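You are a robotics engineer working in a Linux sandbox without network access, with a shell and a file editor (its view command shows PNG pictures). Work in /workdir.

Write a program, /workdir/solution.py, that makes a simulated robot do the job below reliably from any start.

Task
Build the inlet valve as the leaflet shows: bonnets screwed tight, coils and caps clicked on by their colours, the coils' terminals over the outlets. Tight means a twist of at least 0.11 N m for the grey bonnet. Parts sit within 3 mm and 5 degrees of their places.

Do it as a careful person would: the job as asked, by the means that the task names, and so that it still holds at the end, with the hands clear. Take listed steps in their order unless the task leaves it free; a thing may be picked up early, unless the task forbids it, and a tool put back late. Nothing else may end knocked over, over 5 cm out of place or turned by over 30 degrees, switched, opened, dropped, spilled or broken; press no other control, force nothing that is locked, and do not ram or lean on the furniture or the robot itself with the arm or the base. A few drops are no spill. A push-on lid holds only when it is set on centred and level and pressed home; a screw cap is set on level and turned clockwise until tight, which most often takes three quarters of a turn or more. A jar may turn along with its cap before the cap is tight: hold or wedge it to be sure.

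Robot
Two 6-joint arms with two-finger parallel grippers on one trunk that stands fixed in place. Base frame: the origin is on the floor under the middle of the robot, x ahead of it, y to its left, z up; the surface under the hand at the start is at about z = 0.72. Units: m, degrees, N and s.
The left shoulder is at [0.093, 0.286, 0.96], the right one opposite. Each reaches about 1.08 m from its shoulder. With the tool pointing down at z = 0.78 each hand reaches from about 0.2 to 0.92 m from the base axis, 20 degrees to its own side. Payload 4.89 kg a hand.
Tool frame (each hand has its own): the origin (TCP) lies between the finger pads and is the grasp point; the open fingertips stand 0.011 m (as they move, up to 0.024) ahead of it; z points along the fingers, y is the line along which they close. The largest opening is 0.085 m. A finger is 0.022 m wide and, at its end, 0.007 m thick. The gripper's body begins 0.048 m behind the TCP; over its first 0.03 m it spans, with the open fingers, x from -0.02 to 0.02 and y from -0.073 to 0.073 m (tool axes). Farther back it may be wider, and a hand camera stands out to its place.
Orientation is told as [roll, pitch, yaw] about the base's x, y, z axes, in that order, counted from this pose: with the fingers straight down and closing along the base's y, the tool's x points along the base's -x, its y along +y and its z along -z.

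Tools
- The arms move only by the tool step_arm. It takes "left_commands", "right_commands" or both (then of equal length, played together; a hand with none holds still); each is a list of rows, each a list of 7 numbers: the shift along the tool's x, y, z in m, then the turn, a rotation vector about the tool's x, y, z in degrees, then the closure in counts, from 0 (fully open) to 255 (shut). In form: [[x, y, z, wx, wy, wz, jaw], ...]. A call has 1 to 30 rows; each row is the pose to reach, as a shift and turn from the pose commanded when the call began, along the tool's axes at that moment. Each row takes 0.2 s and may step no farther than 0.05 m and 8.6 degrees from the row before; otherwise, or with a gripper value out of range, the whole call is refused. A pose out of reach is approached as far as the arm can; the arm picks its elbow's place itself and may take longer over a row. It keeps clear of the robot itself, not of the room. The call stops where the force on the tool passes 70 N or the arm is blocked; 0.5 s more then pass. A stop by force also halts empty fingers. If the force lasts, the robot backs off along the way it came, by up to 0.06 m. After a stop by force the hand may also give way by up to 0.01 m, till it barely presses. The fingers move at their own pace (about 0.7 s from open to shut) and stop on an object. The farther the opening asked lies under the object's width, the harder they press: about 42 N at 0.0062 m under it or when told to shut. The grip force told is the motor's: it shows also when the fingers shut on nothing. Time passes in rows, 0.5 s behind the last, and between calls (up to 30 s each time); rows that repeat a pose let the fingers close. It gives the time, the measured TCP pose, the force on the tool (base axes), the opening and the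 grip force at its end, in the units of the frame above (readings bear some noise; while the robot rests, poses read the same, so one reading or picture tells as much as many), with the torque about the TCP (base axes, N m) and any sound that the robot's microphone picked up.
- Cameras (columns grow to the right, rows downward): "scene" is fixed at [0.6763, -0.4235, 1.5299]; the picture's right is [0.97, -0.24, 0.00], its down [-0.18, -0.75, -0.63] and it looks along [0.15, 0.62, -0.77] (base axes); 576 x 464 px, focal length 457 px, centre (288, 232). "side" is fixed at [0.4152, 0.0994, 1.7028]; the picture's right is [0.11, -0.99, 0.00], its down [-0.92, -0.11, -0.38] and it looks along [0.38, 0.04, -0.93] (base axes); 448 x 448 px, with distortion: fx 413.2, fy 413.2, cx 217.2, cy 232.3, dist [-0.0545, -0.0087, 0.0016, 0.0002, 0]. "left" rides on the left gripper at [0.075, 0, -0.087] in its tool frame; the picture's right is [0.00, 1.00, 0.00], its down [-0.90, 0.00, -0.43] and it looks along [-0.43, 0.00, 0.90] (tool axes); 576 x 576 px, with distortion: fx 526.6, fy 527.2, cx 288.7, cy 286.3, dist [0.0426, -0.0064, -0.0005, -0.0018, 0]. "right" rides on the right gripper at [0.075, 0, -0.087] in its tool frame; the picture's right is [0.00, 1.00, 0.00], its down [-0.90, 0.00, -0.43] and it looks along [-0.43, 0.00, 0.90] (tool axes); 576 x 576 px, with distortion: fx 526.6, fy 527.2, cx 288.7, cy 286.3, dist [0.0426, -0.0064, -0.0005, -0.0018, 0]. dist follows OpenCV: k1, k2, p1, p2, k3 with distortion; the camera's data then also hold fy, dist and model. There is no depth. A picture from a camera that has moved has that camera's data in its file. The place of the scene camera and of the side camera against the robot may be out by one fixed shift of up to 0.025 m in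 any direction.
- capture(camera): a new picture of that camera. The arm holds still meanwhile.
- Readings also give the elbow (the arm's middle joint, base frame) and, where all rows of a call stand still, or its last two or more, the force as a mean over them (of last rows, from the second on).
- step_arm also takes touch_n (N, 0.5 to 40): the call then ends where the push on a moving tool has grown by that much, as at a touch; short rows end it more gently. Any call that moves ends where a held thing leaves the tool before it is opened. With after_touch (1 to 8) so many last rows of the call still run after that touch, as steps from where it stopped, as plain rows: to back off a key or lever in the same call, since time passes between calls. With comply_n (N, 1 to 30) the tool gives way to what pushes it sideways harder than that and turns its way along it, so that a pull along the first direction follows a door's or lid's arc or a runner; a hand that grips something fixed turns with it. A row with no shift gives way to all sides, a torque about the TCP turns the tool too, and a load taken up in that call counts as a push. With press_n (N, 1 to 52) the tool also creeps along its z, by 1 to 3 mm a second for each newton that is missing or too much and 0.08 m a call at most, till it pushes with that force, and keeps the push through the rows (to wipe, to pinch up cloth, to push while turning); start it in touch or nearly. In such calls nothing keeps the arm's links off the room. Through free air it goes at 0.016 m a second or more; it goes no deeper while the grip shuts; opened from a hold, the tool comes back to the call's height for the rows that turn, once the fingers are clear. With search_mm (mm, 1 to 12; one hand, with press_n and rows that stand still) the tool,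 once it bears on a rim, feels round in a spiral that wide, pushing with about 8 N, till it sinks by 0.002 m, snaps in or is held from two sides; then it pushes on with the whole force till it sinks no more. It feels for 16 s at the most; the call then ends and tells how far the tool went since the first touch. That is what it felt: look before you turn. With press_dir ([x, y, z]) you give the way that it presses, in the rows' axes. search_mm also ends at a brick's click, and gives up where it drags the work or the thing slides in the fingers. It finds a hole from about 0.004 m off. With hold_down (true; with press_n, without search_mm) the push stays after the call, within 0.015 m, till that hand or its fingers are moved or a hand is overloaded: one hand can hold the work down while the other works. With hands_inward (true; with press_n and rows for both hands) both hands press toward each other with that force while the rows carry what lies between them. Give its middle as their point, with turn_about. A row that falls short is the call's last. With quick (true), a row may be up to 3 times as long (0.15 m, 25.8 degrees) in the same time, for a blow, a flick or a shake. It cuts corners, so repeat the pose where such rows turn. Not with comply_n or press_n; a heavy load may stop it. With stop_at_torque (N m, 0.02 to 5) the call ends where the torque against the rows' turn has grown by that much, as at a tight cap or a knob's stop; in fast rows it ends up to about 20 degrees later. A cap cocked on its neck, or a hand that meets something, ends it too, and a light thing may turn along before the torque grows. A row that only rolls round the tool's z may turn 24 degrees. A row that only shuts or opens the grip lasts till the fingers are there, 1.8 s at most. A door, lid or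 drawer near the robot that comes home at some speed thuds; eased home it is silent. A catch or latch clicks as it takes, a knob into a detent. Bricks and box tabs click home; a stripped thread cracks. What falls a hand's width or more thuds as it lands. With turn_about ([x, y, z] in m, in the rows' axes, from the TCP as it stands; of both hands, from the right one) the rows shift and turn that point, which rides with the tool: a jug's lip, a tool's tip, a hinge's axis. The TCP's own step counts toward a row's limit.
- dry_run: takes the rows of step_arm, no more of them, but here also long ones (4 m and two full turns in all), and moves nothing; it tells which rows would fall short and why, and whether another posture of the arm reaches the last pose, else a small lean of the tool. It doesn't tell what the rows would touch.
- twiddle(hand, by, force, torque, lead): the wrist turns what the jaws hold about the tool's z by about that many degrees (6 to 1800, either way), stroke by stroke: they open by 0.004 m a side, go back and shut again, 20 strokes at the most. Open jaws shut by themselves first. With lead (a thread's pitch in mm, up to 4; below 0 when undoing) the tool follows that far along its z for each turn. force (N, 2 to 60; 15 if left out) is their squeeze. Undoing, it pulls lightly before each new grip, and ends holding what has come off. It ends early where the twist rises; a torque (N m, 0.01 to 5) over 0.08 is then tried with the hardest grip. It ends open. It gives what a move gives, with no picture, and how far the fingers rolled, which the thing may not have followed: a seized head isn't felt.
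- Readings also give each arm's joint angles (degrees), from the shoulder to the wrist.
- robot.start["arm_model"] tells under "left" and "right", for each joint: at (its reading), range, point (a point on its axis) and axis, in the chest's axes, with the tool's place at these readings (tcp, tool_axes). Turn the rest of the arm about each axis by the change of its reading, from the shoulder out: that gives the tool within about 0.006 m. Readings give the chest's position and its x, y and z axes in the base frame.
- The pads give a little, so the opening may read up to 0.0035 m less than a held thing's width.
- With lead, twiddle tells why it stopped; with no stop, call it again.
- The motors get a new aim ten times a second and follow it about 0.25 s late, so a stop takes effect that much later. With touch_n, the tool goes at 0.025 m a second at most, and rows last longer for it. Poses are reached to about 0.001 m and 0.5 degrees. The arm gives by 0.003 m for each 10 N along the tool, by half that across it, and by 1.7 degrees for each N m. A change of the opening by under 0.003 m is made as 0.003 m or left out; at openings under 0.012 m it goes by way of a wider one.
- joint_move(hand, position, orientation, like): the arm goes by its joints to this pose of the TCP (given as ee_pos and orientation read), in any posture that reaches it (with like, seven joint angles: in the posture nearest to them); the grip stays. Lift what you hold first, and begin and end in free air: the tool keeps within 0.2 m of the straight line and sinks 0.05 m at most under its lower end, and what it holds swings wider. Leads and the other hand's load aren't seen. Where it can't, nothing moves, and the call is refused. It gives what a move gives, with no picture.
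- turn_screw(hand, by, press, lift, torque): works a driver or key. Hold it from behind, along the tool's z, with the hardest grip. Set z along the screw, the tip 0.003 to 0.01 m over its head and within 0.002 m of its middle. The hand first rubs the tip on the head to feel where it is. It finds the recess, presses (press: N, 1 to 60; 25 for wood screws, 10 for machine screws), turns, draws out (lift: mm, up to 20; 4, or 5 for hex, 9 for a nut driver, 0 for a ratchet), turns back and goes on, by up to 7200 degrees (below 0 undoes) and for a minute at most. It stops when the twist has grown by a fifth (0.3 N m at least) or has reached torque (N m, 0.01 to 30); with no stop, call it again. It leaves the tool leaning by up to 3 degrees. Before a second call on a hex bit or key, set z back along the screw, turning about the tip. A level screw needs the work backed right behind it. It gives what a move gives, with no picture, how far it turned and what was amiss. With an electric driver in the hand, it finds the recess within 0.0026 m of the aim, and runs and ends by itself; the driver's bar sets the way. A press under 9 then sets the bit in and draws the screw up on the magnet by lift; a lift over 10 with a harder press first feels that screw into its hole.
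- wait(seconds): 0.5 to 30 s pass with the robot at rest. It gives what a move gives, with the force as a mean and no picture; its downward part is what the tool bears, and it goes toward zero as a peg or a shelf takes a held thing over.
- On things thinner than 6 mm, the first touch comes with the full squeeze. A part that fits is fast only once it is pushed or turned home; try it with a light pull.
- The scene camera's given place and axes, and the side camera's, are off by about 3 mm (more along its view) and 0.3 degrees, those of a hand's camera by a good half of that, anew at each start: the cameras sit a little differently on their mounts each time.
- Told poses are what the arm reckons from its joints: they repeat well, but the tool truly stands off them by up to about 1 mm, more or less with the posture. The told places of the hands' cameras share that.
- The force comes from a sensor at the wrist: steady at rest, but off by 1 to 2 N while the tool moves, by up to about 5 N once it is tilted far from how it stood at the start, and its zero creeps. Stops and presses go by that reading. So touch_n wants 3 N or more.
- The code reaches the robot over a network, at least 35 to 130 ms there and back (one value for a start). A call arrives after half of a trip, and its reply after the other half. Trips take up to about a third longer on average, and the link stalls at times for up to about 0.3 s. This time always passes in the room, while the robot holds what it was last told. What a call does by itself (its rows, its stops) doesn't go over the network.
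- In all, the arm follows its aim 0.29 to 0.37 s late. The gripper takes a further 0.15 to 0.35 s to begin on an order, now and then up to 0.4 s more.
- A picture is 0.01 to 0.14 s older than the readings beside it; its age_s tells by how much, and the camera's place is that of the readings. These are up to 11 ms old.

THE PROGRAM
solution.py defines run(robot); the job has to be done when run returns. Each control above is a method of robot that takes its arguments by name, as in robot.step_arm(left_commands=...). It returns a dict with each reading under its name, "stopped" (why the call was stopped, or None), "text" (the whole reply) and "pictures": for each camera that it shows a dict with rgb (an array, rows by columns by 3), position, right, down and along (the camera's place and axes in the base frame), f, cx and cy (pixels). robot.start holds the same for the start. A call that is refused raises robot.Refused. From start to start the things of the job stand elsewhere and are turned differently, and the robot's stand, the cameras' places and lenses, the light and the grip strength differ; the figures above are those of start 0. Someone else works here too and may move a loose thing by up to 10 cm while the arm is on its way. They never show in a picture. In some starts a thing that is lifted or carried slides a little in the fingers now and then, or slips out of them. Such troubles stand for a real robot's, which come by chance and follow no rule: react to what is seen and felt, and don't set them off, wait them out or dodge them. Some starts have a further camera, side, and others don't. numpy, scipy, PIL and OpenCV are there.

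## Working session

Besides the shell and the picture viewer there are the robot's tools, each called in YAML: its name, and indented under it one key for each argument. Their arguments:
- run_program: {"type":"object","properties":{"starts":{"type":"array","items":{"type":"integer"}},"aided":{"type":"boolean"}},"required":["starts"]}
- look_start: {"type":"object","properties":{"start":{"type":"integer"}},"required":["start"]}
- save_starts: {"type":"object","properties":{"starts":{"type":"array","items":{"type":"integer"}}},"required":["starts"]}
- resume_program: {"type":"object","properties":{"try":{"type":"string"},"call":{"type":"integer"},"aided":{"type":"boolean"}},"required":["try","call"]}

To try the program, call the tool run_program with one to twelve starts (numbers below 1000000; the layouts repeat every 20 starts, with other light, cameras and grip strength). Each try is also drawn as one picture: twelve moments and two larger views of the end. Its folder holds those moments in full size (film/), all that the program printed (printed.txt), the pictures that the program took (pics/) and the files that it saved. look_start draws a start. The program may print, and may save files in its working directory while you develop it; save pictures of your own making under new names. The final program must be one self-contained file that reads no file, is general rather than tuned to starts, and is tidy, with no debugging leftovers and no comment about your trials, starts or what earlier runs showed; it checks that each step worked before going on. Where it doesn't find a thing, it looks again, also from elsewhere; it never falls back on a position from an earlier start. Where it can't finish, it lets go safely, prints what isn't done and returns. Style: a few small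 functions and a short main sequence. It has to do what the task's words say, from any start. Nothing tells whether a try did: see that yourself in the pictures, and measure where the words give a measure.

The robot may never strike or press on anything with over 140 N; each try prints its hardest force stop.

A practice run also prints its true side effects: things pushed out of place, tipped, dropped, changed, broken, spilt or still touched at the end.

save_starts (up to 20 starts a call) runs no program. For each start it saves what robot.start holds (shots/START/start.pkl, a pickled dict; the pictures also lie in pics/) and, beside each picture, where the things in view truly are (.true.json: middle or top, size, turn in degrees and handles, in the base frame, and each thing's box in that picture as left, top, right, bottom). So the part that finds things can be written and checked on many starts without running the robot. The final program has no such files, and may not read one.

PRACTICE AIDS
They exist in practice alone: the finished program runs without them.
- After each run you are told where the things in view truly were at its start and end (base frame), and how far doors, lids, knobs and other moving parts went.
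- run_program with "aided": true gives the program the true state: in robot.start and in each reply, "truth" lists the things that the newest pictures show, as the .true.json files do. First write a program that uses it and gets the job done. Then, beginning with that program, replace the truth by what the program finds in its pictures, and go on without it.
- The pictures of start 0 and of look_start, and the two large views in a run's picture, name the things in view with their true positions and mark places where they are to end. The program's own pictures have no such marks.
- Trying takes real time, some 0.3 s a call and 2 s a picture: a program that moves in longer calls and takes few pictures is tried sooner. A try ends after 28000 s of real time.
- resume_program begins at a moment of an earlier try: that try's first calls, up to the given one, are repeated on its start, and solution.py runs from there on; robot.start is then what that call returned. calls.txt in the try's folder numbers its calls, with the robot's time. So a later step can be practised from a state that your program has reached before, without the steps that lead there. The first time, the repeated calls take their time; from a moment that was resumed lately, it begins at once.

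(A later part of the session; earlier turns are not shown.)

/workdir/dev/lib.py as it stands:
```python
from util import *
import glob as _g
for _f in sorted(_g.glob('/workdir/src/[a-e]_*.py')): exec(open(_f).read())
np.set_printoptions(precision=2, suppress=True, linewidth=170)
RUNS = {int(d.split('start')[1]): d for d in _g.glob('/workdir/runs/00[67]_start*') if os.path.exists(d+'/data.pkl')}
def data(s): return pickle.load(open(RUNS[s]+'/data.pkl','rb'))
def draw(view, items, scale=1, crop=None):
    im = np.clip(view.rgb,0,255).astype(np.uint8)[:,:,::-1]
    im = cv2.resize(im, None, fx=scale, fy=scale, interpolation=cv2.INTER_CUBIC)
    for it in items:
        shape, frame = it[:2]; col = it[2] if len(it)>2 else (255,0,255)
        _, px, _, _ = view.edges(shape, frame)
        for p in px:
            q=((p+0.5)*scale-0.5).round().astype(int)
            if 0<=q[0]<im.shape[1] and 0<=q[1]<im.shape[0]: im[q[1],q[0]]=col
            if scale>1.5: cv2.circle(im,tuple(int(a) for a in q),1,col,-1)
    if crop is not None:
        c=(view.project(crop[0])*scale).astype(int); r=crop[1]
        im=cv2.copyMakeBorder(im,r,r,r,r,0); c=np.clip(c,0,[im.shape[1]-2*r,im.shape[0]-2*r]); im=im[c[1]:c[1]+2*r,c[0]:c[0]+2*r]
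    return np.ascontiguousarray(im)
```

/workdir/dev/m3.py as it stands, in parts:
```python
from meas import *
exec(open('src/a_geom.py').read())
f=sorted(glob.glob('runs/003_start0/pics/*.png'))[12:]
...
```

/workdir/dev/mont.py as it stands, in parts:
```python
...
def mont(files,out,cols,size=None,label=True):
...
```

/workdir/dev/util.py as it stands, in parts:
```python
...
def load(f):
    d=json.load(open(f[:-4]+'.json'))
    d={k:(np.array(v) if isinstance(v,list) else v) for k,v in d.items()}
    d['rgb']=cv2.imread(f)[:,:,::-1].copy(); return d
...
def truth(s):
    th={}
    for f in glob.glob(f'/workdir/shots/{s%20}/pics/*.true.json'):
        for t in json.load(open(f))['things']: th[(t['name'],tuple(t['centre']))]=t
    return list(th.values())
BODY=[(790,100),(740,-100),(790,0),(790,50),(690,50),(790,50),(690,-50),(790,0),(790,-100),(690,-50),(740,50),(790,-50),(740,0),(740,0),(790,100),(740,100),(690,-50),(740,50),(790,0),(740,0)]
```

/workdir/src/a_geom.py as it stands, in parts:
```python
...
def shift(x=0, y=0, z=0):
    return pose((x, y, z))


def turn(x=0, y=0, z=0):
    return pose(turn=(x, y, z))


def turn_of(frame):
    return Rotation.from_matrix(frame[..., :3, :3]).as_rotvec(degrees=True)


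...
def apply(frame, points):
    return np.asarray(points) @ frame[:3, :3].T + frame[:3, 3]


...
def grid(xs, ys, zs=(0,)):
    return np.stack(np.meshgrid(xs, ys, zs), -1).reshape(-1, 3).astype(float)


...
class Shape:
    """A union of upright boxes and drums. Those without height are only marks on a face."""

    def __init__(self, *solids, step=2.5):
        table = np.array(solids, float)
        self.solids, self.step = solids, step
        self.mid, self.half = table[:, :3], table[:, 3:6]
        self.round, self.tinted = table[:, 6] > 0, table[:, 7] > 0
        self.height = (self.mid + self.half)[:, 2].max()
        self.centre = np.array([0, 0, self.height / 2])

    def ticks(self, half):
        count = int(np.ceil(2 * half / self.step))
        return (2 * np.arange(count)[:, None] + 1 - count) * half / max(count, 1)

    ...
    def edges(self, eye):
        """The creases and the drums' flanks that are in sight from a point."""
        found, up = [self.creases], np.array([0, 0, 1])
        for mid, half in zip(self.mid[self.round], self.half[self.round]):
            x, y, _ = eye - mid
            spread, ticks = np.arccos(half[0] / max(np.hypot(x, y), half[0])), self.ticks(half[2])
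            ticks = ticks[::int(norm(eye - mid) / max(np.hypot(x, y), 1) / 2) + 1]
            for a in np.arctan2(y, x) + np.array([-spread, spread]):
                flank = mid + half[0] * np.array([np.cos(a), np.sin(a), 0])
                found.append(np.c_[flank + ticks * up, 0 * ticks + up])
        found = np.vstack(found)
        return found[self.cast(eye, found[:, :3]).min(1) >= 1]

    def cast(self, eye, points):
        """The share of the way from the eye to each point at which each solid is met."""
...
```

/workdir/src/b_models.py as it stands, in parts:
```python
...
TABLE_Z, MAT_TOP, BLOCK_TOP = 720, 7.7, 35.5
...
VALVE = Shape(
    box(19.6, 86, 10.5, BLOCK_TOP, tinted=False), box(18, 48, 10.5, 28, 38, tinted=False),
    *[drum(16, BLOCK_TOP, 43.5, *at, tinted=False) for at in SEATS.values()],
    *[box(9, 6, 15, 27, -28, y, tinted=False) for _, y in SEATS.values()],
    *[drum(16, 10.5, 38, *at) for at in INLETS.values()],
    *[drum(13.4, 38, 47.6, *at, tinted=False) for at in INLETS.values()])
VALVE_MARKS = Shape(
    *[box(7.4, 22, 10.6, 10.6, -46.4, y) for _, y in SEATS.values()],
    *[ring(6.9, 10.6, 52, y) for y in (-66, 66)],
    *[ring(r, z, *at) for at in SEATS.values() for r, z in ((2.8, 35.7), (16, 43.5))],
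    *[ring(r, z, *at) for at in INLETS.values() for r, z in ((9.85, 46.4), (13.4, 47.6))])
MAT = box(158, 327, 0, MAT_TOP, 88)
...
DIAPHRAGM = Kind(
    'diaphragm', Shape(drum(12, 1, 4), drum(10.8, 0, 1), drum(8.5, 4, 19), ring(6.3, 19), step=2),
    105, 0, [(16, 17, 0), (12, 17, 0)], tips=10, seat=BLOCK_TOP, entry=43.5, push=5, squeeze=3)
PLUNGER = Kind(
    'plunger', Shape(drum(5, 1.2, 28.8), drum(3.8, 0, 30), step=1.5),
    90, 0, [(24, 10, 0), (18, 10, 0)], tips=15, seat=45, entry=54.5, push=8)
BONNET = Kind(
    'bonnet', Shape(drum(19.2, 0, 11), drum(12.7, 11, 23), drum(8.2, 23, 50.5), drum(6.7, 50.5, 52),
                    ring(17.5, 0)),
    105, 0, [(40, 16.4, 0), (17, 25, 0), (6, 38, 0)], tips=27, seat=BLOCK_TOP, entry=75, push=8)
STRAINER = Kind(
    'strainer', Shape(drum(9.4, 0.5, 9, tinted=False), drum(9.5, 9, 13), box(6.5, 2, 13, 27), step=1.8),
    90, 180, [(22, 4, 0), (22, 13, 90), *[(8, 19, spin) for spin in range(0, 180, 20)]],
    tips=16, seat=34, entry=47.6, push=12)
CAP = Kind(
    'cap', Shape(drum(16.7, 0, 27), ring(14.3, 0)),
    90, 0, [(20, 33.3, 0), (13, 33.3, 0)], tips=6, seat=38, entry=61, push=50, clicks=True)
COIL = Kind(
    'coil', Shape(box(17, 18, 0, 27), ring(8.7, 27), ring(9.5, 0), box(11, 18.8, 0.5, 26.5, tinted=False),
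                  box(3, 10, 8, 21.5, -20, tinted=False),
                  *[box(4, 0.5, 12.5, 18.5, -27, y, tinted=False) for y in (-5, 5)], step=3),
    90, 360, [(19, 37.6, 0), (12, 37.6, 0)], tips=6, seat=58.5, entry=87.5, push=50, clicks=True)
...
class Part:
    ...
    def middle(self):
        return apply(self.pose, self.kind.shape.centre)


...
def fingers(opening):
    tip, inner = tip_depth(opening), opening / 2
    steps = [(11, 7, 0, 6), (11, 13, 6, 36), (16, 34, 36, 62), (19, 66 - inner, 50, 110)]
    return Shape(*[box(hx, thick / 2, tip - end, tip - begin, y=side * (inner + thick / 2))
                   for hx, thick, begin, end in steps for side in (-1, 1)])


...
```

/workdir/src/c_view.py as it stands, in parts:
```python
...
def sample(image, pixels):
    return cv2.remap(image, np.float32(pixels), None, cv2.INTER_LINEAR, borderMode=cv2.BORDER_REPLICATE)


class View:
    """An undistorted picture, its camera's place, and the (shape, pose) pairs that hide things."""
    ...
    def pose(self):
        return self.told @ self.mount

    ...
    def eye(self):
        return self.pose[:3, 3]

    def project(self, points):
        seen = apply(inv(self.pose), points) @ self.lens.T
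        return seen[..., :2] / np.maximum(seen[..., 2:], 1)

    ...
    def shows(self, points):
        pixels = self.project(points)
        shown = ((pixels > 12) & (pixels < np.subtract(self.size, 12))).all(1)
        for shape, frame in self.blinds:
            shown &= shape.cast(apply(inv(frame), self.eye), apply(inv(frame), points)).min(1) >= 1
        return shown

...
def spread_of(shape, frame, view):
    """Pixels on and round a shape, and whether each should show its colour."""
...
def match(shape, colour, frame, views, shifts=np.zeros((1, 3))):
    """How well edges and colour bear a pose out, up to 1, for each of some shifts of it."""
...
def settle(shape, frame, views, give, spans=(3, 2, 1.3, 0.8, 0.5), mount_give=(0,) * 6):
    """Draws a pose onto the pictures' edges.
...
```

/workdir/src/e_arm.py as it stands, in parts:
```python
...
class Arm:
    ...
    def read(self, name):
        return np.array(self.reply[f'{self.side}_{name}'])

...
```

View /workdir/v/m.png

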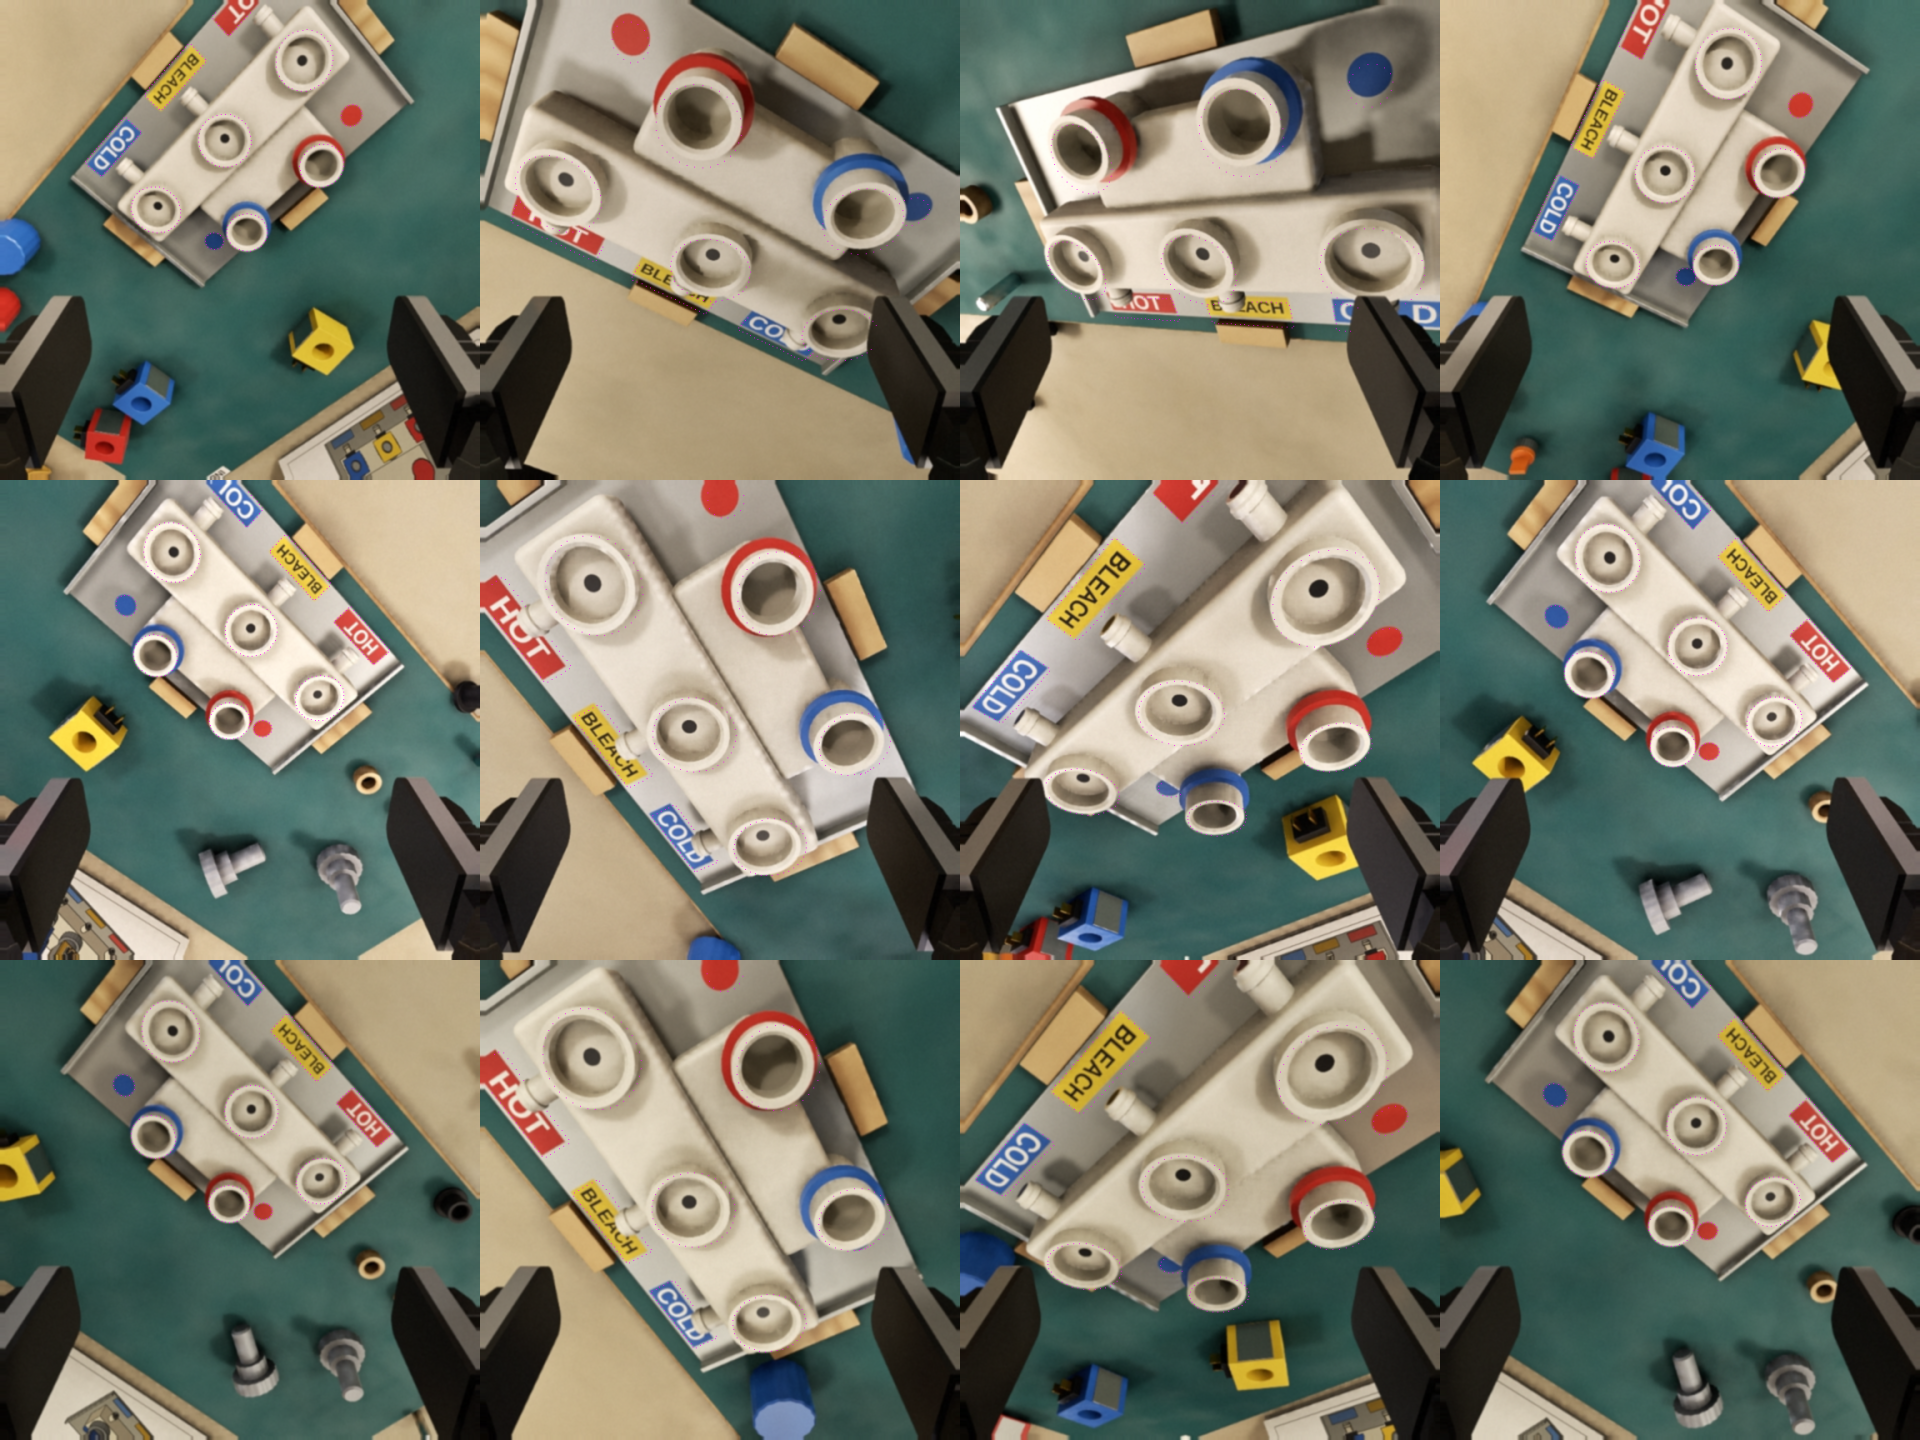

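```bash
cd /workdir && cat > dev/t_cal.py <<'EOF'
from lib import *
from scipy.optimize import least_squares
for s in sorted(RUNS):
  log,cal=data(s)
  for side in ('left','right'):
    mount,valve=cal[side]
    views=[View(pic,blinds=[(fingers(w),tool),(VALVE,valve)]) for tag,sd,pic,tool,w in log if sd==side and tag=='valve']
    own=[]
    for v in views:
        sh=grid(*[np.arange(-10,10.1,1)]*2)
        f=shift(*sh[match(VALVE_MARKS,None,valve,[v],sh).argmax()])@valve
        v.blinds[-1]=(VALVE,f)
        f=settle(VALVE_MARKS,f,[v],(5,5,5,1,1,1))
        own.append(f)
    pts=grid([-40,50],[-60,60],[30])
    def res(x):
        m=pose(x[:3],x[3:6]); f=valve@pose((x[6],x[7],0),(0,0,x[8]))
        return np.r_[np.concatenate([(apply(v.told@m@inv(v.told)@o,pts)-apply(f,pts)).ravel() for v,o in zip(views,own)])/0.4, x[:3]/3,x[3:6]/.4]
    r=least_squares(res,np.zeros(9)); x=r.x
    m=pose(x[:3],x[3:6]); f=valve@pose((x[6],x[7],0),(0,0,x[8]))
    own_s=[match(VALVE_MARKS,None,o,[v])[0] for v,o in zip(views,own)]
    for v in views: v.mount=m; v.blinds[-1]=(VALVE,f)
    f2=settle(VALVE_MARKS,f,views,(5,5,0,0,0,3),(1.3,.8,.5,.5),(3,3,3,.4,.4,.4))
    print(s,side[0],np.array(own_s),'m',views[0].mount[:3,3],turn_of(views[0].mount),'old',mount[:3,3],np.array([match(VALVE_MARKS,None,f2,[v])[0] for v in views]), f2[:2,3]-BODY[s%20])
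    print('     resid',(r.fun[:48]*0.4).reshape(4,4,3).mean(1).ravel())
EOF
python3 dev/t_cal.py
```

```text
2 l [0.76 0.72 0.79 0.81] m [-1.82  1.14  1.16] [-0.03  0.04 -0.05] old [-1.8   1.16  1.16] [0.76 0.71 0.68 0.8 ] [-0.17  0.06]
     resid [-0.05  0.06 -0.2  -0.05 -0.06 -0.08 -0.01  0.04  0.03  0.11 -0.05  0.24]
2 r [0.9  0.87 0.87 0.9 ] m [ 0.34 -0.    3.64] [-0.06 -0.05 -0.02] old [ 0.25 -0.01  3.63] [0.81 0.72 0.74 0.8 ] [-0.63  0.72]
     resid [-0.12 -0.04  0.15 -0.09  0.05  0.1   0.14 -0.05 -0.3   0.07  0.03  0.1 ]
8 l [0.87 0.87 0.83 0.77] m [2.19 0.61 1.81] [-0.11 -0.08  0.15] old [2.13 0.6  1.81] [0.78 0.78 0.71 0.76] [-0.56 -1.18]
     resid [ 0.04 -0.05 -0.09  0.05  0.01 -0.04 -0.02 -0.05  0.19 -0.07  0.09 -0.07]
8 r [0.8  0.74 0.67 0.79] m [0.47 0.33 0.14] [-0.05 -0.03 -0.08] old [0.44 0.33 0.14] [0.8  0.73 0.75 0.8 ] [-0.39  0.47]
     resid [ 0.03  0.    0.09 -0.06 -0.01 -0.01  0.06  0.06 -0.05 -0.03 -0.05 -0.03]
24 l [0.56 0.38 0.33 0.53] m [ 0.81  2.59 -1.55] [-0.04 -0.05  0.04] old [-1.26  1.72 -2.3 ] [0.74 0.6  0.59 0.76] [ 0.09 -0.57]
     resid [ 0.07 -0.01 -0.09 -0.02 -0.04  0.14  0.04 -0.   -0.01 -0.09  0.05 -0.05]
24 r [0.62 0.47 0.46 0.51] m [ 1.36 -0.48 -2.62] [-0.12  0.12  0.02] old [ 1.35 -0.48 -2.62] [0.75 0.66 0.67 0.76] [ 0.01 -0.35]
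     resid [ 0.07 -0.22 -0.09 -0.07  0.02 -0.04  0.09  0.04  0.04 -0.09  0.16  0.09]
25 l [0.76 0.63 0.74 0.81] m [ 0.44 -0.92  0.26] [-0.15  0.26 -0.38] old [ 0.58 -0.86  0.26] [0.76 0.62 0.62 0.81] [ 0.11 -0.18]
     resid [-0.02  0.1  -0.14  0.06 -0.08 -0.12 -0.02  0.08  0.1  -0.02 -0.1   0.19]
25 r [0.87 0.82 0.84 0.86] m [ 2.95 -0.9   4.25] [ 0.04 -0.24  0.28] old [ 2.82 -0.93  4.24] [0.77 0.68 0.72 0.75] [ 0.51 -0.4 ]
     resid [ 0.15  0.02  0.12  0.02  0.09 -0.23  0.05 -0.06  0.23 -0.22 -0.04 -0.07]
27 l [0.56 0.49 0.47 0.56] m [-0.62 -0.58 -3.32] [ 0.11  0.18 -0.26] old [-0.47 -0.61 -3.32] [0.74 0.72 0.65 0.79] [-0.36 -0.1 ]
     resid [ 0.12 -0.11 -0.13 -0.02  0.09  0.06  0.08 -0.01  0.16 -0.19  0.03 -0.09]
27 r [0.9  0.84 0.87 0.9 ] m [ 2.25 -0.84  2.6 ] [-0.12 -0.1   0.16] old [ 2.06 -0.82  2.59] [0.8  0.7  0.75 0.79] [-0.14 -0.44]
     resid [ 0.15  0.06 -0.1  -0.05  0.09  0.25  0.13 -0.07 -0.07 -0.23 -0.08 -0.03]
29 l [0.87 0.87 0.78 0.89] m [-0.33 -1.02  2.38] [-0.14  0.09  0.18] old [-0.37 -1.01  2.37] [0.71 0.74 0.69 0.83] [ 0.05 -0.59]
     resid [-0.14 -0.03 -0.02 -0.01  0.1   0.03  0.06 -0.07  0.01  0.09  0.01  0.  ]
29 r [0.81 0.72 0.75 0.81] m [ 1.23 -0.49  0.33] [-0.14 -0.    0.16] old [ 1.16 -0.48  0.33] [0.8  0.69 0.74 0.79] [ 0.2  -0.43]
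     resid [ 0.14 -0.14  0.01 -0.08  0.05 -0.15  0.13  0.07  0.31 -0.19  0.02 -0.15]
30 l [0.81 0.68 0.73 0.85] m [-2.21  0.7   1.73] [ 0.09  0.09 -0.13] old [-2.12  0.69  1.73] [0.74 0.62 0.62 0.78] [-0.36 -0.69]
     resid [ 0.01 -0.19 -0.29 -0.01  0.05  0.16  0.13 -0.01  0.16 -0.14  0.14  0.  ]
30 r [0.67 0.69 0.74 0.66] m [ 1.38 -1.74 -0.61] [-0.25  0.01  0.03] old [ 1.3  -1.71 -0.6 ] [0.79 0.68 0.73 0.8 ] [-0.18 -0.1 ]
     resid [ 0.03 -0.23 -0.08 -0.1   0.04 -0.05  0.14  0.09  0.24 -0.07  0.11 -0.1 ]
31 l [0.89 0.81 0.88 0.89] m [-1.19 -0.35  2.95] [-0.18  0.32 -0.07] old [-1.09 -0.35  2.94] [0.8  0.67 0.75 0.81] [ 0.05 -0.22]
     resid [-0.01  0.06 -0.06 -0.02 -0.09  0.03  0.1   0.05  0.15 -0.07 -0.02 -0.07]
31 r [0.66 0.5  0.5  0.67] m [ 1.93  1.15 -0.89] [0.1  0.13 0.23] old [ 0.54  2.66 -1.24] [0.77 0.7  0.75 0.77] [0.05 0.28]
     resid [ 0.2   0.02  0.1   0.07 -0.03 -0.16 -0.11 -0.    0.11 -0.17  0.02 -0.07]
32 l [0.89 0.77 0.74 0.9 ] m [ 0.13 -0.03  1.82] [-0.09 -0.17  0.05] old [ 0.05 -0.03  1.81] [0.78 0.64 0.6  0.81] [ 0.07 -0.08]
     resid [ 0.05  0.15 -0.05  0.03  0.1  -0.05 -0.04 -0.08  0.11 -0.04 -0.17 -0.03]
32 r [0.64 0.49 0.58 0.6 ] m [ 0.7  -0.31 -1.54] [-0.07 -0.04 -0.1 ] old [ 0.76 -0.3  -1.53] [0.78 0.7  0.72 0.77] [0.3  0.43]
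     resid [ 0.1   0.06  0.16 -0.02 -0.05 -0.25 -0.02  0.11  0.23 -0.07 -0.13 -0.17]
33 l [0.9  0.78 0.78 0.91] m [-2.67  0.5   1.43] [-0.07  0.2  -0.14] old [-2.56  0.5   1.42] [0.8  0.69 0.77 0.83] [-0.31 -1.13]
     resid [-0.03 -0.13  0.04  0.03 -0.06 -0.08  0.01  0.09 -0.02 -0.01  0.09  0.08]
33 r [0.82 0.73 0.8  0.9 ] m [ 1.49 -1.44  0.83] [-0.16  0.06  0.29] old [ 1.28 -1.45  0.78] [0.81 0.7  0.72 0.8 ] [-0.15  0.25]
     resid [ 0.08 -0.06 -0.17 -0.09  0.2   0.1   0.27 -0.12  0.15 -0.26 -0.02  0.01]
35 l [0.75 0.6  0.42 0.8 ] m [1.89 0.42 0.43] [-0.22  0.39 -0.28] old [1.87 0.4  0.39] [0.75 0.6  0.59 0.8 ] [-0.08  0.3 ]
     resid [-0.13  0.11  0.11 -0.15  0.11 -0.02  0.21 -0.13 -0.16  0.06 -0.09  0.13]
35 r [0.88 0.83 0.43 0.89] m [ 2.62 -0.3   4.68] [ 0.09 -0.01 -0.01] old [ 1.52 -0.6   4.14] [0.8  0.7  0.73 0.8 ] [-0.24  0.36]
     resid [-0.2   0.32  0.7   0.56  0.81  0.7   0.04 -1.75 -1.62 -0.4   0.62  0.54]
36 l [0.73 0.71 0.61 0.8 ] m [-1.5  -0.08  0.36] [-0.16  0.07  0.14] old [-1.46 -0.07  0.36] [0.73 0.71 0.6  0.79] [ 0.12 -0.27]
     resid [-0.04 -0.05  0.04  0.08  0.12 -0.09  0.01 -0.11  0.12 -0.06  0.04 -0.04]
36 r [0.56 0.49 0.52 0.55] m [ 2.86 -1.46 -3.28] [-0.15 -0.05  0.17] old [ 0.81 -0.59 -3.2 ] [0.83 0.72 0.75 0.83] [-0.28  0.39]
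     resid [-0.    0.03 -0.16  0.01  0.09  0.17  0.06 -0.08  0.19 -0.06 -0.04 -0.18]
38 l [0.86 0.8  0.79 0.85] m [-0.46 -0.69  4.83] [-0.15  0.24 -0.04] old [-0.41 -0.7   4.83] [0.8  0.68 0.66 0.76] [ 0.12 -0.46]
     resid [ 0.01  0.16  0.27 -0.05 -0.16 -0.22  0.17  0.15  0.03 -0.13 -0.15  0.01]
38 r [0.63 0.55 0.54 0.62] m [ 0.58 -1.35 -1.7 ] [-0.14  0.    0.16] old [ 0.49 -1.33 -1.69] [0.8  0.71 0.73 0.8 ] [ 0.27 -1.04]
     resid [ 0.02 -0.05 -0.03 -0.02  0.04  0.08  0.06 -0.05 -0.06 -0.05  0.05  0.03]
39 l [0.88 0.74 0.71 0.88] m [-1.37  0.13  3.12] [-0.13  0.12  0.04] old [-1.3   0.15  3.12] [0.76 0.62 0.59 0.79] [-0.19 -0.5 ]
     resid [-0.13  0.19 -0.22  0.16  0.03  0.29 -0.07  0.03 -0.12  0.04 -0.25  0.02]
39 r [0.65 0.58 0.62 0.62] m [ 1.66 -1.17 -1.5 ] [-0.04  0.18 -0.05] old [ 2.56  0.77 -2.24] [0.8  0.69 0.74 0.79] [-0.02 -0.55]
     resid [ 0.01 -0.15 -0.02 -0.09 -0.02  0.09  0.08  0.11  0.11 -0.    0.06 -0.18]
```

```bash
cd /workdir && cat > dev/t_sv.py <<'EOF'
from lib import *
s=int(sys.argv[1])
log,cal=data(s)
ims=[pic['rgb'][:,:,::-1] for tag,sd,pic,tool,w in log if tag=='survey']
mont(ims,'v/m.png',4,480)
for t in truth(s): print(t)
EOF
python3 dev/t_sv.py 36 | cut -c1-200
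```

```text
{'name': 'black diaphragm', 'centre': [0.664, 0.086, 0.737], 'size': [0.024, 0.024, 0.019], 'yaw': 28.0, 'tilt': 0, 'foot_top_z': [0.728, 0.747], 'box': [96, 209, 136, 248]}
{'name': 'steel plunger', 'centre': [0.613, 0.108, 0.735], 'size': [0.01, 0.01, 0.03], 'yaw': -152.0, 'tilt': 0, 'foot_top_z': [0.72, 0.75], 'box': [124, 140, 152, 165]}
{'name': 'black diaphragm', 'centre': [0.672, 0.182, 0.737], 'size': [0.024, 0.024, 0.019], 'yaw': -135.0, 'tilt': 0, 'foot_top_z': [0.728, 0.747], 'box': [241, 220, 276, 258]}
{'name': 'steel plunger', 'centre': [0.604, 0.224, 0.725], 'size': [0.01, 0.01, 0.03], 'yaw': -80.0, 'tilt': 90, 'foot_top_z': [0.718, 0.732], 'box': [311, 108, 333, 159]}
{'name': 'black diaphragm', 'centre': [0.569, 0.247, 0.729], 'size': [0.024, 0.024, 0.019], 'yaw': -132.0, 'tilt': 0, 'foot_top_z': [0.72, 0.739], 'box': [340, 53, 381, 96]}
{'name': 'steel plunger', 'centre': [0.79, 0.215, 0.743], 'size': [0.01, 0.01, 0.03], 'yaw': -54.0, 'tilt': 0, 'foot_top_z': [0.728, 0.758], 'box': [298, 373, 313, 406]}
{'name': 'orange inlet strainer', 'centre': [0.646, -0.34, 0.741], 'size': [0.019, 0.019, 0.027], 'yaw': 56.0, 'tilt': 0, 'foot_top_z': [0.728, 0.755]}
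{'name': 'orange inlet strainer', 'centre': [0.653, -0.407, 0.733], 'size': [0.019, 0.019, 0.027], 'yaw': 58.0, 'tilt': 0, 'foot_top_z': [0.72, 0.747]}
{'name': 'grey bonnet', 'centre': [0.854, 0.065, 0.742], 'size': [0.039, 0.037, 0.052], 'yaw': -81.0, 'tilt': 105, 'foot_top_z': [0.718, 0.767], 'box': [99, 420, 151, 497]}
{'name': 'red coil', 'centre': [0.794, -0.389, 0.739], 'size': [0.038, 0.048, 0.027], 'yaw': -124.0, 'tilt': 12, 'foot_top_z': [0.72, 0.759]}
{'name': 'grey bonnet', 'centre': [0.788, 0.162, 0.754], 'size': [0.039, 0.037, 0.052], 'yaw': -90.0, 'tilt': 0, 'foot_top_z': [0.728, 0.78], 'box': [211, 355, 262, 427]}
{'name': 'yellow coil', 'centre': [0.791, -0.192, 0.741], 'size': [0.038, 0.048, 0.027], 'yaw': -90.0, 'tilt': 0, 'foot_top_z': [0.728, 0.755]}
{'name': 'grey bonnet', 'centre': [0.737, 0.279, 0.738], 'size': [0.039, 0.037, 0.052], 'yaw': 26.0, 'tilt': 93, 'foot_top_z': [0.718, 0.758], 'box': [357, 287, 438, 347]}
{'name': 'blue coil', 'centre': [0.791, -0.262, 0.741], 'size': [0.038, 0.048, 0.027], 'yaw': -90.0, 'tilt': 0, 'foot_top_z': [0.728, 0.755]}
{'name': 'red inlet cap', 'centre': [0.646, -0.292, 0.742], 'size': [0.034, 0.034, 0.028], 'yaw': -96.0, 'tilt': 0, 'foot_top_z': [0.728, 0.755]}
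{'name': 'blue inlet cap', 'centre': [0.567, -0.277, 0.734], 'size': [0.034, 0.034, 0.028], 'yaw': 15.0, 'tilt': 0, 'foot_top_z': [0.72, 0.747]}
```

View /workdir/v/m.png

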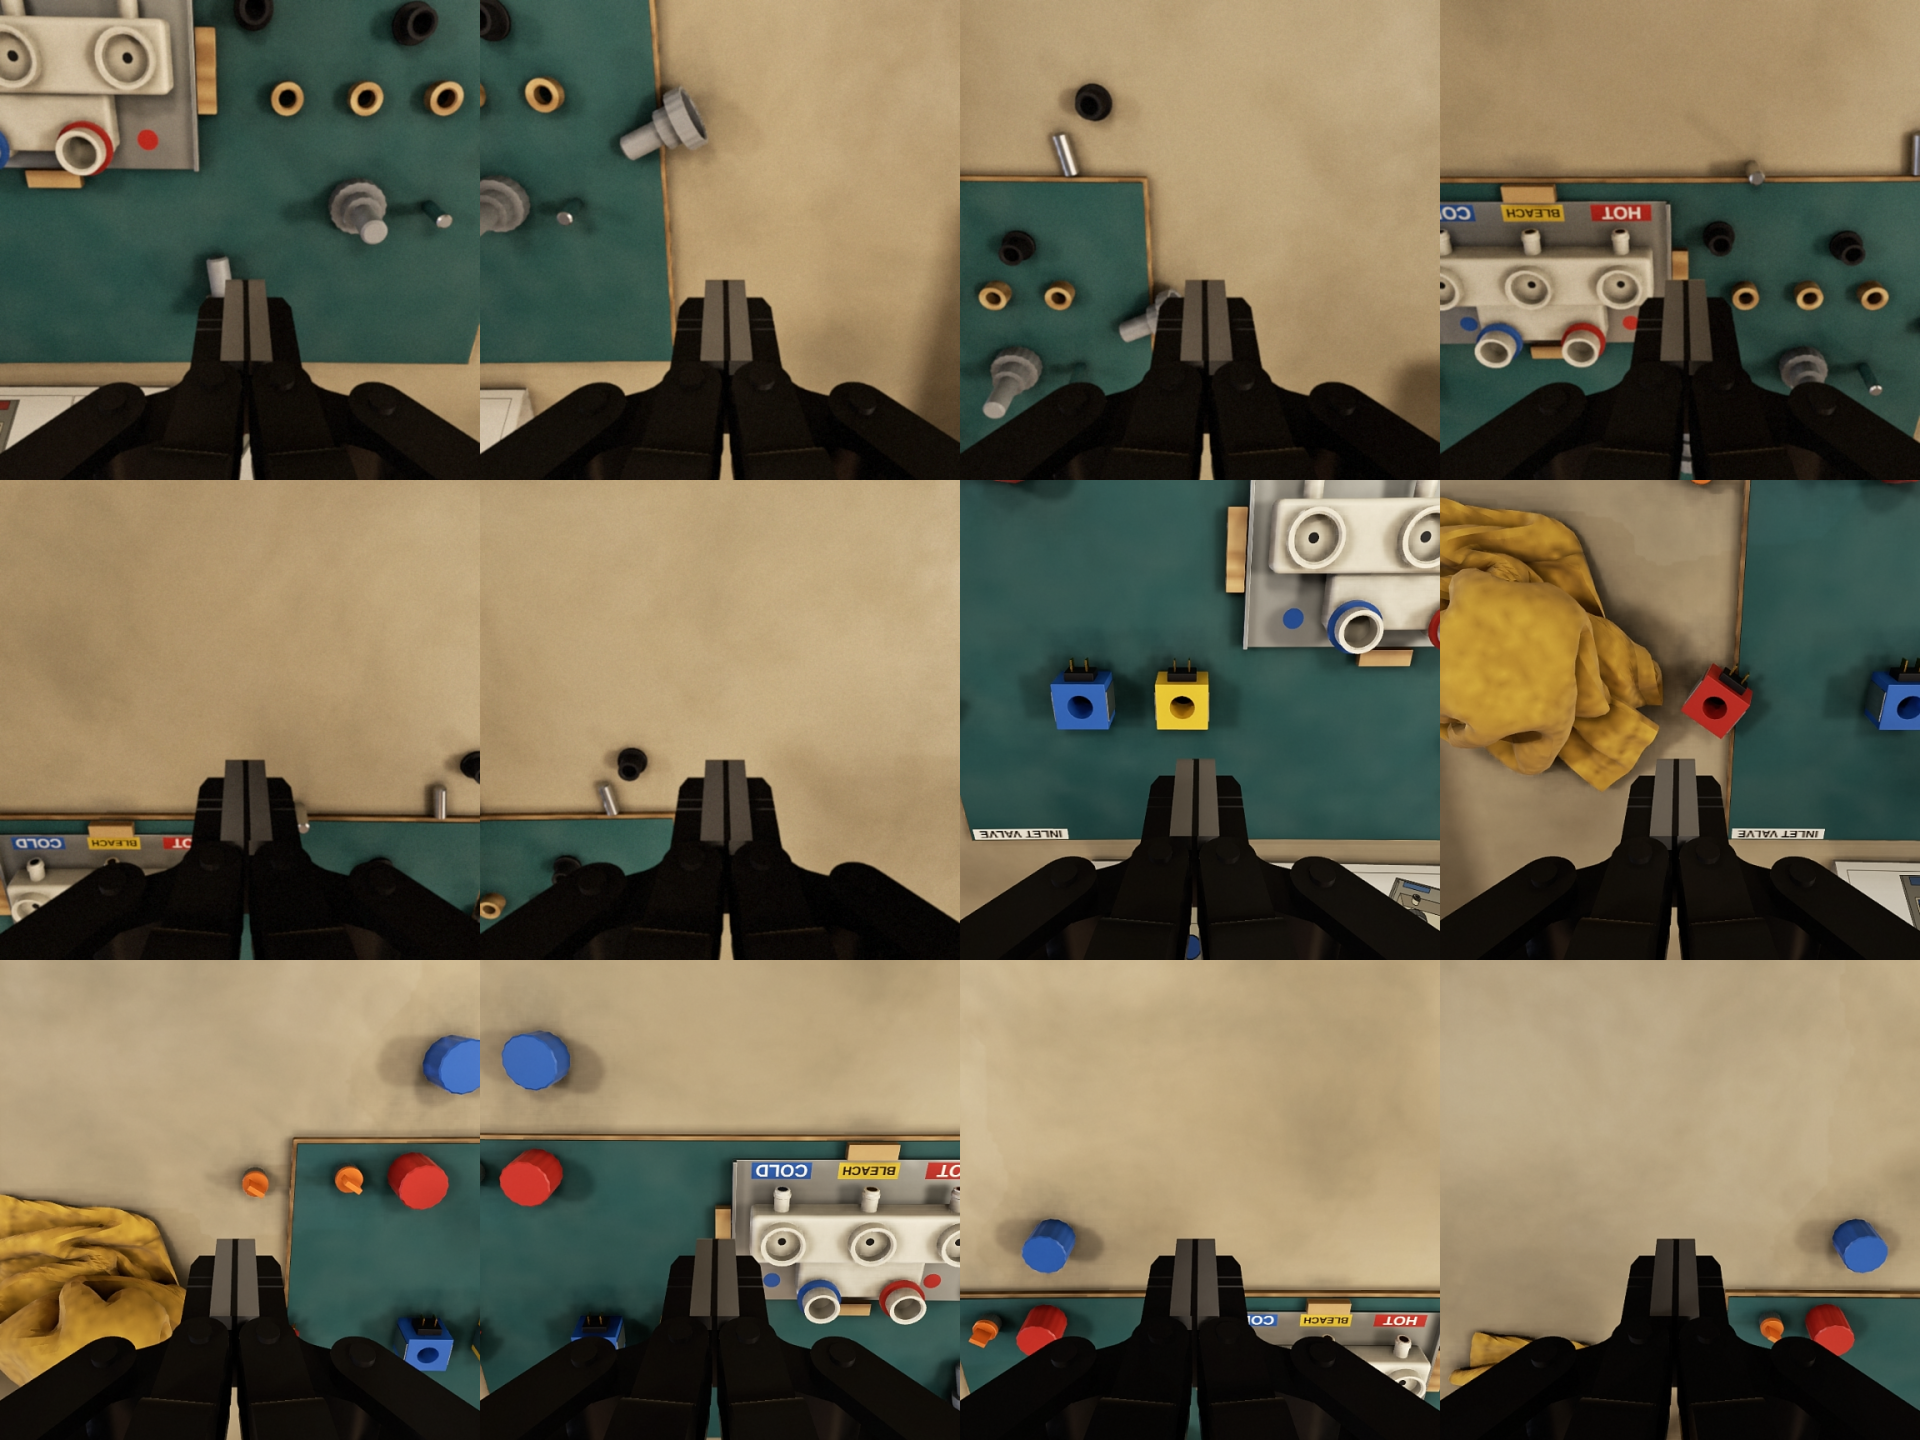

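```bash
cd /workdir && python3 - <<'EOF'
import re
p='src/a_geom.py'; s=open(p).read()
s=s.replace('''    """A union of upright boxes and drums. Those without height are only marks on a face."""

    def __init__(self, *solids, step=2.5):
        table = np.array(solids, float)
        self.solids, self.step = solids, step
''','''    """A union of upright boxes and drums. Those without height are only marks on a face."""

    def __init__(self, *solids, step=2.5, hidden_by=None):
        table = np.array(solids, float)
        self.step, self.hidden_by = step, hidden_by or self
''')
s=s.replace("return found[self.cast(eye","return found[self.hidden_by.cast(eye")
open(p,'w').write(s)
p='src/b_models.py'; s=open(p).read()
s=s.replace("((9.85, 46.4), (13.4, 47.6))])","((9.85, 46.4), (13.4, 47.6))],\n    hidden_by=VALVE)")
open(p,'w').write(s)
EOF
cat > src/d_find.py <<'EOF'


# ---------------------------------------------------------------- finding

def best_match(shape, colour, frames, views, shifts):
    """(score, pose) for each of some poses at its best shift, the best first."""
    scores = [match(shape, colour, frame, views, shifts) for frame in frames]
    return sorted([(score.max(), shift(*shifts[score.argmax()]) @ frame) for score, frame in zip(scores, frames)],
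                  key=lambda found: -found[0])


def calibrate(valve, views):
    """Fits the valve, at its known height, together with how the camera sits on its mount."""
    rows, seen = [0.2 * np.eye(5)[2:]], [np.zeros(3)]
    for view in views:
        _, frame = best_match(VALVE_MARKS, None, [valve], [view], grid(*[np.arange(-12, 12.1, 0.6)] * 2))[0]
        ray = frame[:3, 3] - view.eye
        rows.append(np.c_[np.eye(2), np.c_[-np.eye(2), ray[:2] / ray[2]] @ view.pose[:3, :3]])
        seen.append(frame[:2, 3] - valve[:2, 3])
    x, y, *offset = np.linalg.lstsq(np.vstack(rows), np.hstack(seen), rcond=None)[0]
    for view in views:
        view.mount = shift(*offset)
    return settle(VALVE_MARKS, shift(x, y) @ valve, views, (5, 5, 0, 0, 0, 3), (1.5, 1, 0.7, 0.5, 0.5),
                  mount_give=(3, 3, 3, 0.4, 0.4, 0.4))


def white_of(view, valve):
    """The camera's colour cast, from the top of the white block."""
    points = apply(valve, grid(range(-12, 13, 4), [-38, -32, -26, 26, 32, 38], [BLOCK_TOP]))
    white = np.median(sample(view.rgb, view.project(points)[None])[0], 0)
    return white / white.mean()
EOF
cat > dev/prep.py <<'EOF'
from lib import *
out={}
for s in sorted(RUNS):
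  log,cal=data(s)
  for side in ('left','right'):
    mount,valve=cal[side]
    views=[View(pic,blinds=[(fingers(w),tool)]) for tag,sd,pic,tool,w in log if sd==side and tag=='valve']
    f=best_match(VALVE_MARKS,None,[valve],views[:1],grid(*[np.arange(-40,41,2)]*2))[0][1]
    f=settle(VALVE_MARKS,f,views[:1],(5,5,3,0,0,3)); f[2,3]=valve[2,3]
    f=calibrate(f,views)
    w=[white_of(v,f) for v in views]
    out[s,side]=(views[0].mount,f,w[0])
    print(s,side[0],views[0].mount[:3,3],np.array([match(VALVE_MARKS,None,f,[v])[0] for v in views]), f[:2,3]-BODY[s%20],w[0],w[1])
pickle.dump(out,open('dev/cal.pkl','wb'))
EOF
python3 dev/prep.py
cat >> dev/lib.py <<'EOF'
CAL=pickle.load(open('/workdir/dev/cal.pkl','rb'))
KINDS={k.name:k for k in (DIAPHRAGM,PLUNGER,BONNET,STRAINER,CAP,COIL)}
def views_of(s,want='survey'):
    log,_=data(s); o=[]
    for tag,sd,pic,tool,w in log:
        if (isinstance(tag,dict) if want=='close' else tag==want):
            m,f,wh=CAL[s,sd]; v=View(pic,m,wh,[(fingers(w),tool)]); v.side=sd; v.tag=tag; o.append(v)
    return o
def true_part(t):
    w=t['name'].split(); k=KINDS[w[-1]]; c=1000*np.array(t['centre'])
    f=shift(*c)@turn(z=t['yaw']+90)@turn(y=-t['tilt'] if t['tilt']>60 else 0)@shift(7 if k is COIL else 0,0,-k.shape.height/2)
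    return Part(k,w[0],f)
EOF
cat > dev/t_col.py <<'EOF'
from lib import *
from collections import defaultdict
st=defaultdict(list)
for s in sorted(RUNS):
    for v in views_of(s)+views_of(s,'close'):
        hsv=cv2.cvtColor(v.rgb/np.float32(v.white)+4,cv2.COLOR_RGB2HSV)
        hsv[...,0]=(hsv[...,0]+60)%360-60
        for t in truth(s):
            p=true_part(t)
            if t['tilt'] in (0,90,105) and v.shows(p.middle[None])[0]:
                px,ins=spread_of(p.kind.shape,p.pose,v)
                if ins.sum()>50:
                    q=px[ins].round().astype(int); st[t['name']].append(np.percentile(hsv[q[:,1],q[:,0]],[25,50,75],axis=0))
        valve=CAL[s,v.side][1]
        for n,g in dict(table=grid(range(-300,-90,20),range(-400,400,20)),mat=grid(range(-50,230,20),[*range(-310,-130,20),*range(130,310,20)],[8]),rag=grid(range(50,130,5),range(-520,-450,5),[30]),wood=np.r_[grid([-64,-61,-58,76,79,82],range(-14,15,2),[15]),grid(range(-10,30,2),[-109,-106,106,109],[15])]).items():
            P=apply(valve,g); P=P[v.shows(P)]
            if len(P)>20:
                q=v.project(P).round().astype(int); st[n].append(np.percentile(hsv[q[:,1],q[:,0]],[25,50,75],axis=0))
for n,a in st.items():
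    a=np.array(a)
    print(f'{n:22s}',len(a),*[np.r_[np.percentile(a[:,0,c],3),np.percentile(a[:,1,c],[3,50,97]),np.percentile(a[:,2,c],97)].round(2 if c==1 else 0) for c in range(3)])
EOF
python3 dev/t_col.py
```

```text
2 l [-1.88  1.18  1.17] [0.84 0.82 0.77 0.85] [-0.17  0.06] [1.1  1.01 0.89] [1.1  1.01 0.89]
2 r [ 0.26 -0.01  3.63] [0.88 0.84 0.86 0.88] [-0.64  0.72] [1.11 1.01 0.87] [1.11 1.01 0.88]
8 l [2.18 0.61 1.81] [0.86 0.87 0.81 0.85] [-0.56 -1.18] [1.1  1.01 0.89] [1.1  1.01 0.89]
8 r [0.45 0.33 0.14] [0.87 0.86 0.86 0.87] [-0.4   0.48] [1.07 1.02 0.91] [1.06 1.02 0.92]
24 l [ 0.8   2.59 -1.53] [0.82 0.76 0.75 0.83] [ 0.09 -0.56] [1.07 1.01 0.92] [1.07 1.01 0.92]
24 r [ 1.4  -0.48 -2.62] [0.81 0.79 0.78 0.83] [ 0.02 -0.35] [1.02 1.01 0.97] [1.01 1.01 0.97]
25 l [ 0.62 -0.86  0.29] [0.87 0.78 0.79 0.88] [ 0.09 -0.17] [1.05 1.02 0.93] [1.05 1.02 0.93]
25 r [ 2.84 -0.93  4.22] [0.84 0.8  0.83 0.82] [ 0.5  -0.41] [1.04 1.02 0.94] [1.04 1.02 0.95]
27 l [-0.57 -0.6  -3.32] [0.81 0.81 0.75 0.84] [-0.36 -0.1 ] [1.04 1.01 0.95] [1.04 1.   0.96]
27 r [ 2.12 -0.83  2.59] [0.87 0.83 0.86 0.86] [-0.15 -0.45] [1.02 1.01 0.96] [1.02 1.02 0.96]
29 l [-0.27 -1.02  2.39] [0.87 0.85 0.83 0.88] [ 0.04 -0.59] [1.06 1.02 0.92] [1.05 1.02 0.93]
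29 r [ 1.21 -0.5   0.32] [0.87 0.82 0.85 0.86] [ 0.19 -0.43] [1.07 1.02 0.91] [1.07 1.02 0.92]
30 l [-2.22  0.69  1.73] [0.82 0.77 0.77 0.83] [-0.36 -0.7 ] [1.08 1.   0.92] [1.07 1.01 0.92]
30 r [ 1.35 -1.74 -0.61] [0.86 0.8  0.84 0.87] [-0.18 -0.1 ] [1.06 1.02 0.92] [1.06 1.02 0.92]
31 l [-1.07 -0.35  2.96] [0.88 0.79 0.86 0.88] [ 0.05 -0.21] [1.06 1.   0.93] [1.06 1.01 0.93]
31 r [ 1.97  1.15 -0.87] [0.84 0.83 0.86 0.84] [0.06 0.27] [1.06 1.01 0.94] [1.06 1.01 0.94]
32 l [ 0.03 -0.05  1.82] [0.87 0.82 0.8  0.87] [ 0.09 -0.08] [1.06 1.01 0.93] [1.07 1.   0.93]
32 r [ 0.73 -0.3  -1.54] [0.84 0.82 0.83 0.84] [0.3  0.44] [1.03 1.   0.97] [1.02 1.01 0.97]
33 l [-2.64  0.51  1.43] [0.89 0.81 0.89 0.9 ] [-0.32 -1.13] [1.04 1.01 0.95] [1.04 1.   0.96]
33 r [ 1.45 -1.41  0.83] [0.88 0.82 0.85 0.87] [-0.15  0.23] [1.05 1.   0.95] [1.05 1.   0.95]
35 l [1.98 0.42 0.44] [0.84 0.77 0.76 0.85] [-0.09  0.31] [1.04 1.01 0.95] [1.04 1.01 0.95]
35 r [ 4.88 -1.06  3.29] [0.84 0.48 0.44 0.83] [-0.39 -0.29] [1.07 1.02 0.91] [1.07 1.02 0.91]
36 l [-1.52 -0.06  0.36] [0.83 0.81 0.76 0.84] [ 0.11 -0.26] [1.12 1.02 0.86] [1.12 1.02 0.86]
36 r [ 2.84 -1.45 -3.28] [0.9  0.85 0.88 0.9 ] [-0.28  0.38] [1.06 1.02 0.92] [1.06 1.02 0.92]
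38 l [-0.42 -0.69  4.81] [0.83 0.77 0.81 0.83] [ 0.11 -0.46] [1.03 1.03 0.94] [1.04 1.02 0.94]
38 r [ 0.53 -1.35 -1.69] [0.86 0.83 0.85 0.87] [ 0.27 -1.05] [1.03 1.01 0.96] [1.02 1.01 0.96]
39 l [-1.35  0.16  3.12] [0.84 0.79 0.77 0.85] [-0.19 -0.51] [1.05 1.03 0.92] [1.05 1.03 0.92]
39 r [ 1.71 -1.17 -1.5 ] [0.86 0.81 0.87 0.87] [-0.02 -0.55] [1.05 1.02 0.93] [1.04 1.02 0.94]
black diaphragm        91 [-19.  -1.  27. 239. 262.] [0.04 0.06 0.11 0.19 0.26] [ 9. 14. 24. 42. 55.]
grey bonnet            45 [-45. -25. 224. 246. 266.] [0.04 0.04 0.07 0.13 0.19] [ 39.  76. 123. 190. 222.]
mat                    131 [177. 180. 185. 191. 192.] [0.35 0.37 0.42 0.47 0.5 ] [ 62.  68.  89. 118. 124.]
wood                   56 [30. 32. 36. 41. 41.] [0.32 0.34 0.39 0.44 0.48] [137. 150. 183. 229. 233.]
steel plunger          77 [ 21.  29.  39. 225. 253.] [0.04 0.08 0.22 0.47 0.55] [ 49.  54. 108. 162. 229.]
table                  138 [32. 34. 39. 44. 45.] [0.11 0.12 0.17 0.24 0.25] [137. 143. 175. 228. 234.]
orange inlet strainer  58 [20. 21. 23. 28. 31.] [0.64 0.72 0.77 0.83 0.88] [130. 145. 183. 211. 221.]
red coil               18 [-1.  0.  2.  4.  4.] [0.67 0.68 0.73 0.78 0.84] [ 78. 136. 183. 202. 207.]
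blue coil              26 [216. 216. 220. 222. 223.] [0.64 0.64 0.71 0.76 0.84] [ 76. 125. 184. 205. 214.]
red inlet cap          41 [0. 1. 3. 4. 5.] [0.62 0.64 0.71 0.79 0.83] [ 99. 129. 181. 209. 213.]
rag                    28 [31. 34. 40. 46. 47.] [0.6  0.63 0.69 0.76 0.85] [ 60.  94. 149. 207. 212.]
blue inlet cap         27 [217. 218. 221. 222. 224.] [0.56 0.65 0.71 0.76 0.84] [ 87. 118. 191. 212. 215.]
yellow coil            13 [44. 51. 52. 53. 55.] [0.64 0.65 0.7  0.72 0.81] [134. 194. 216. 235. 243.]
```

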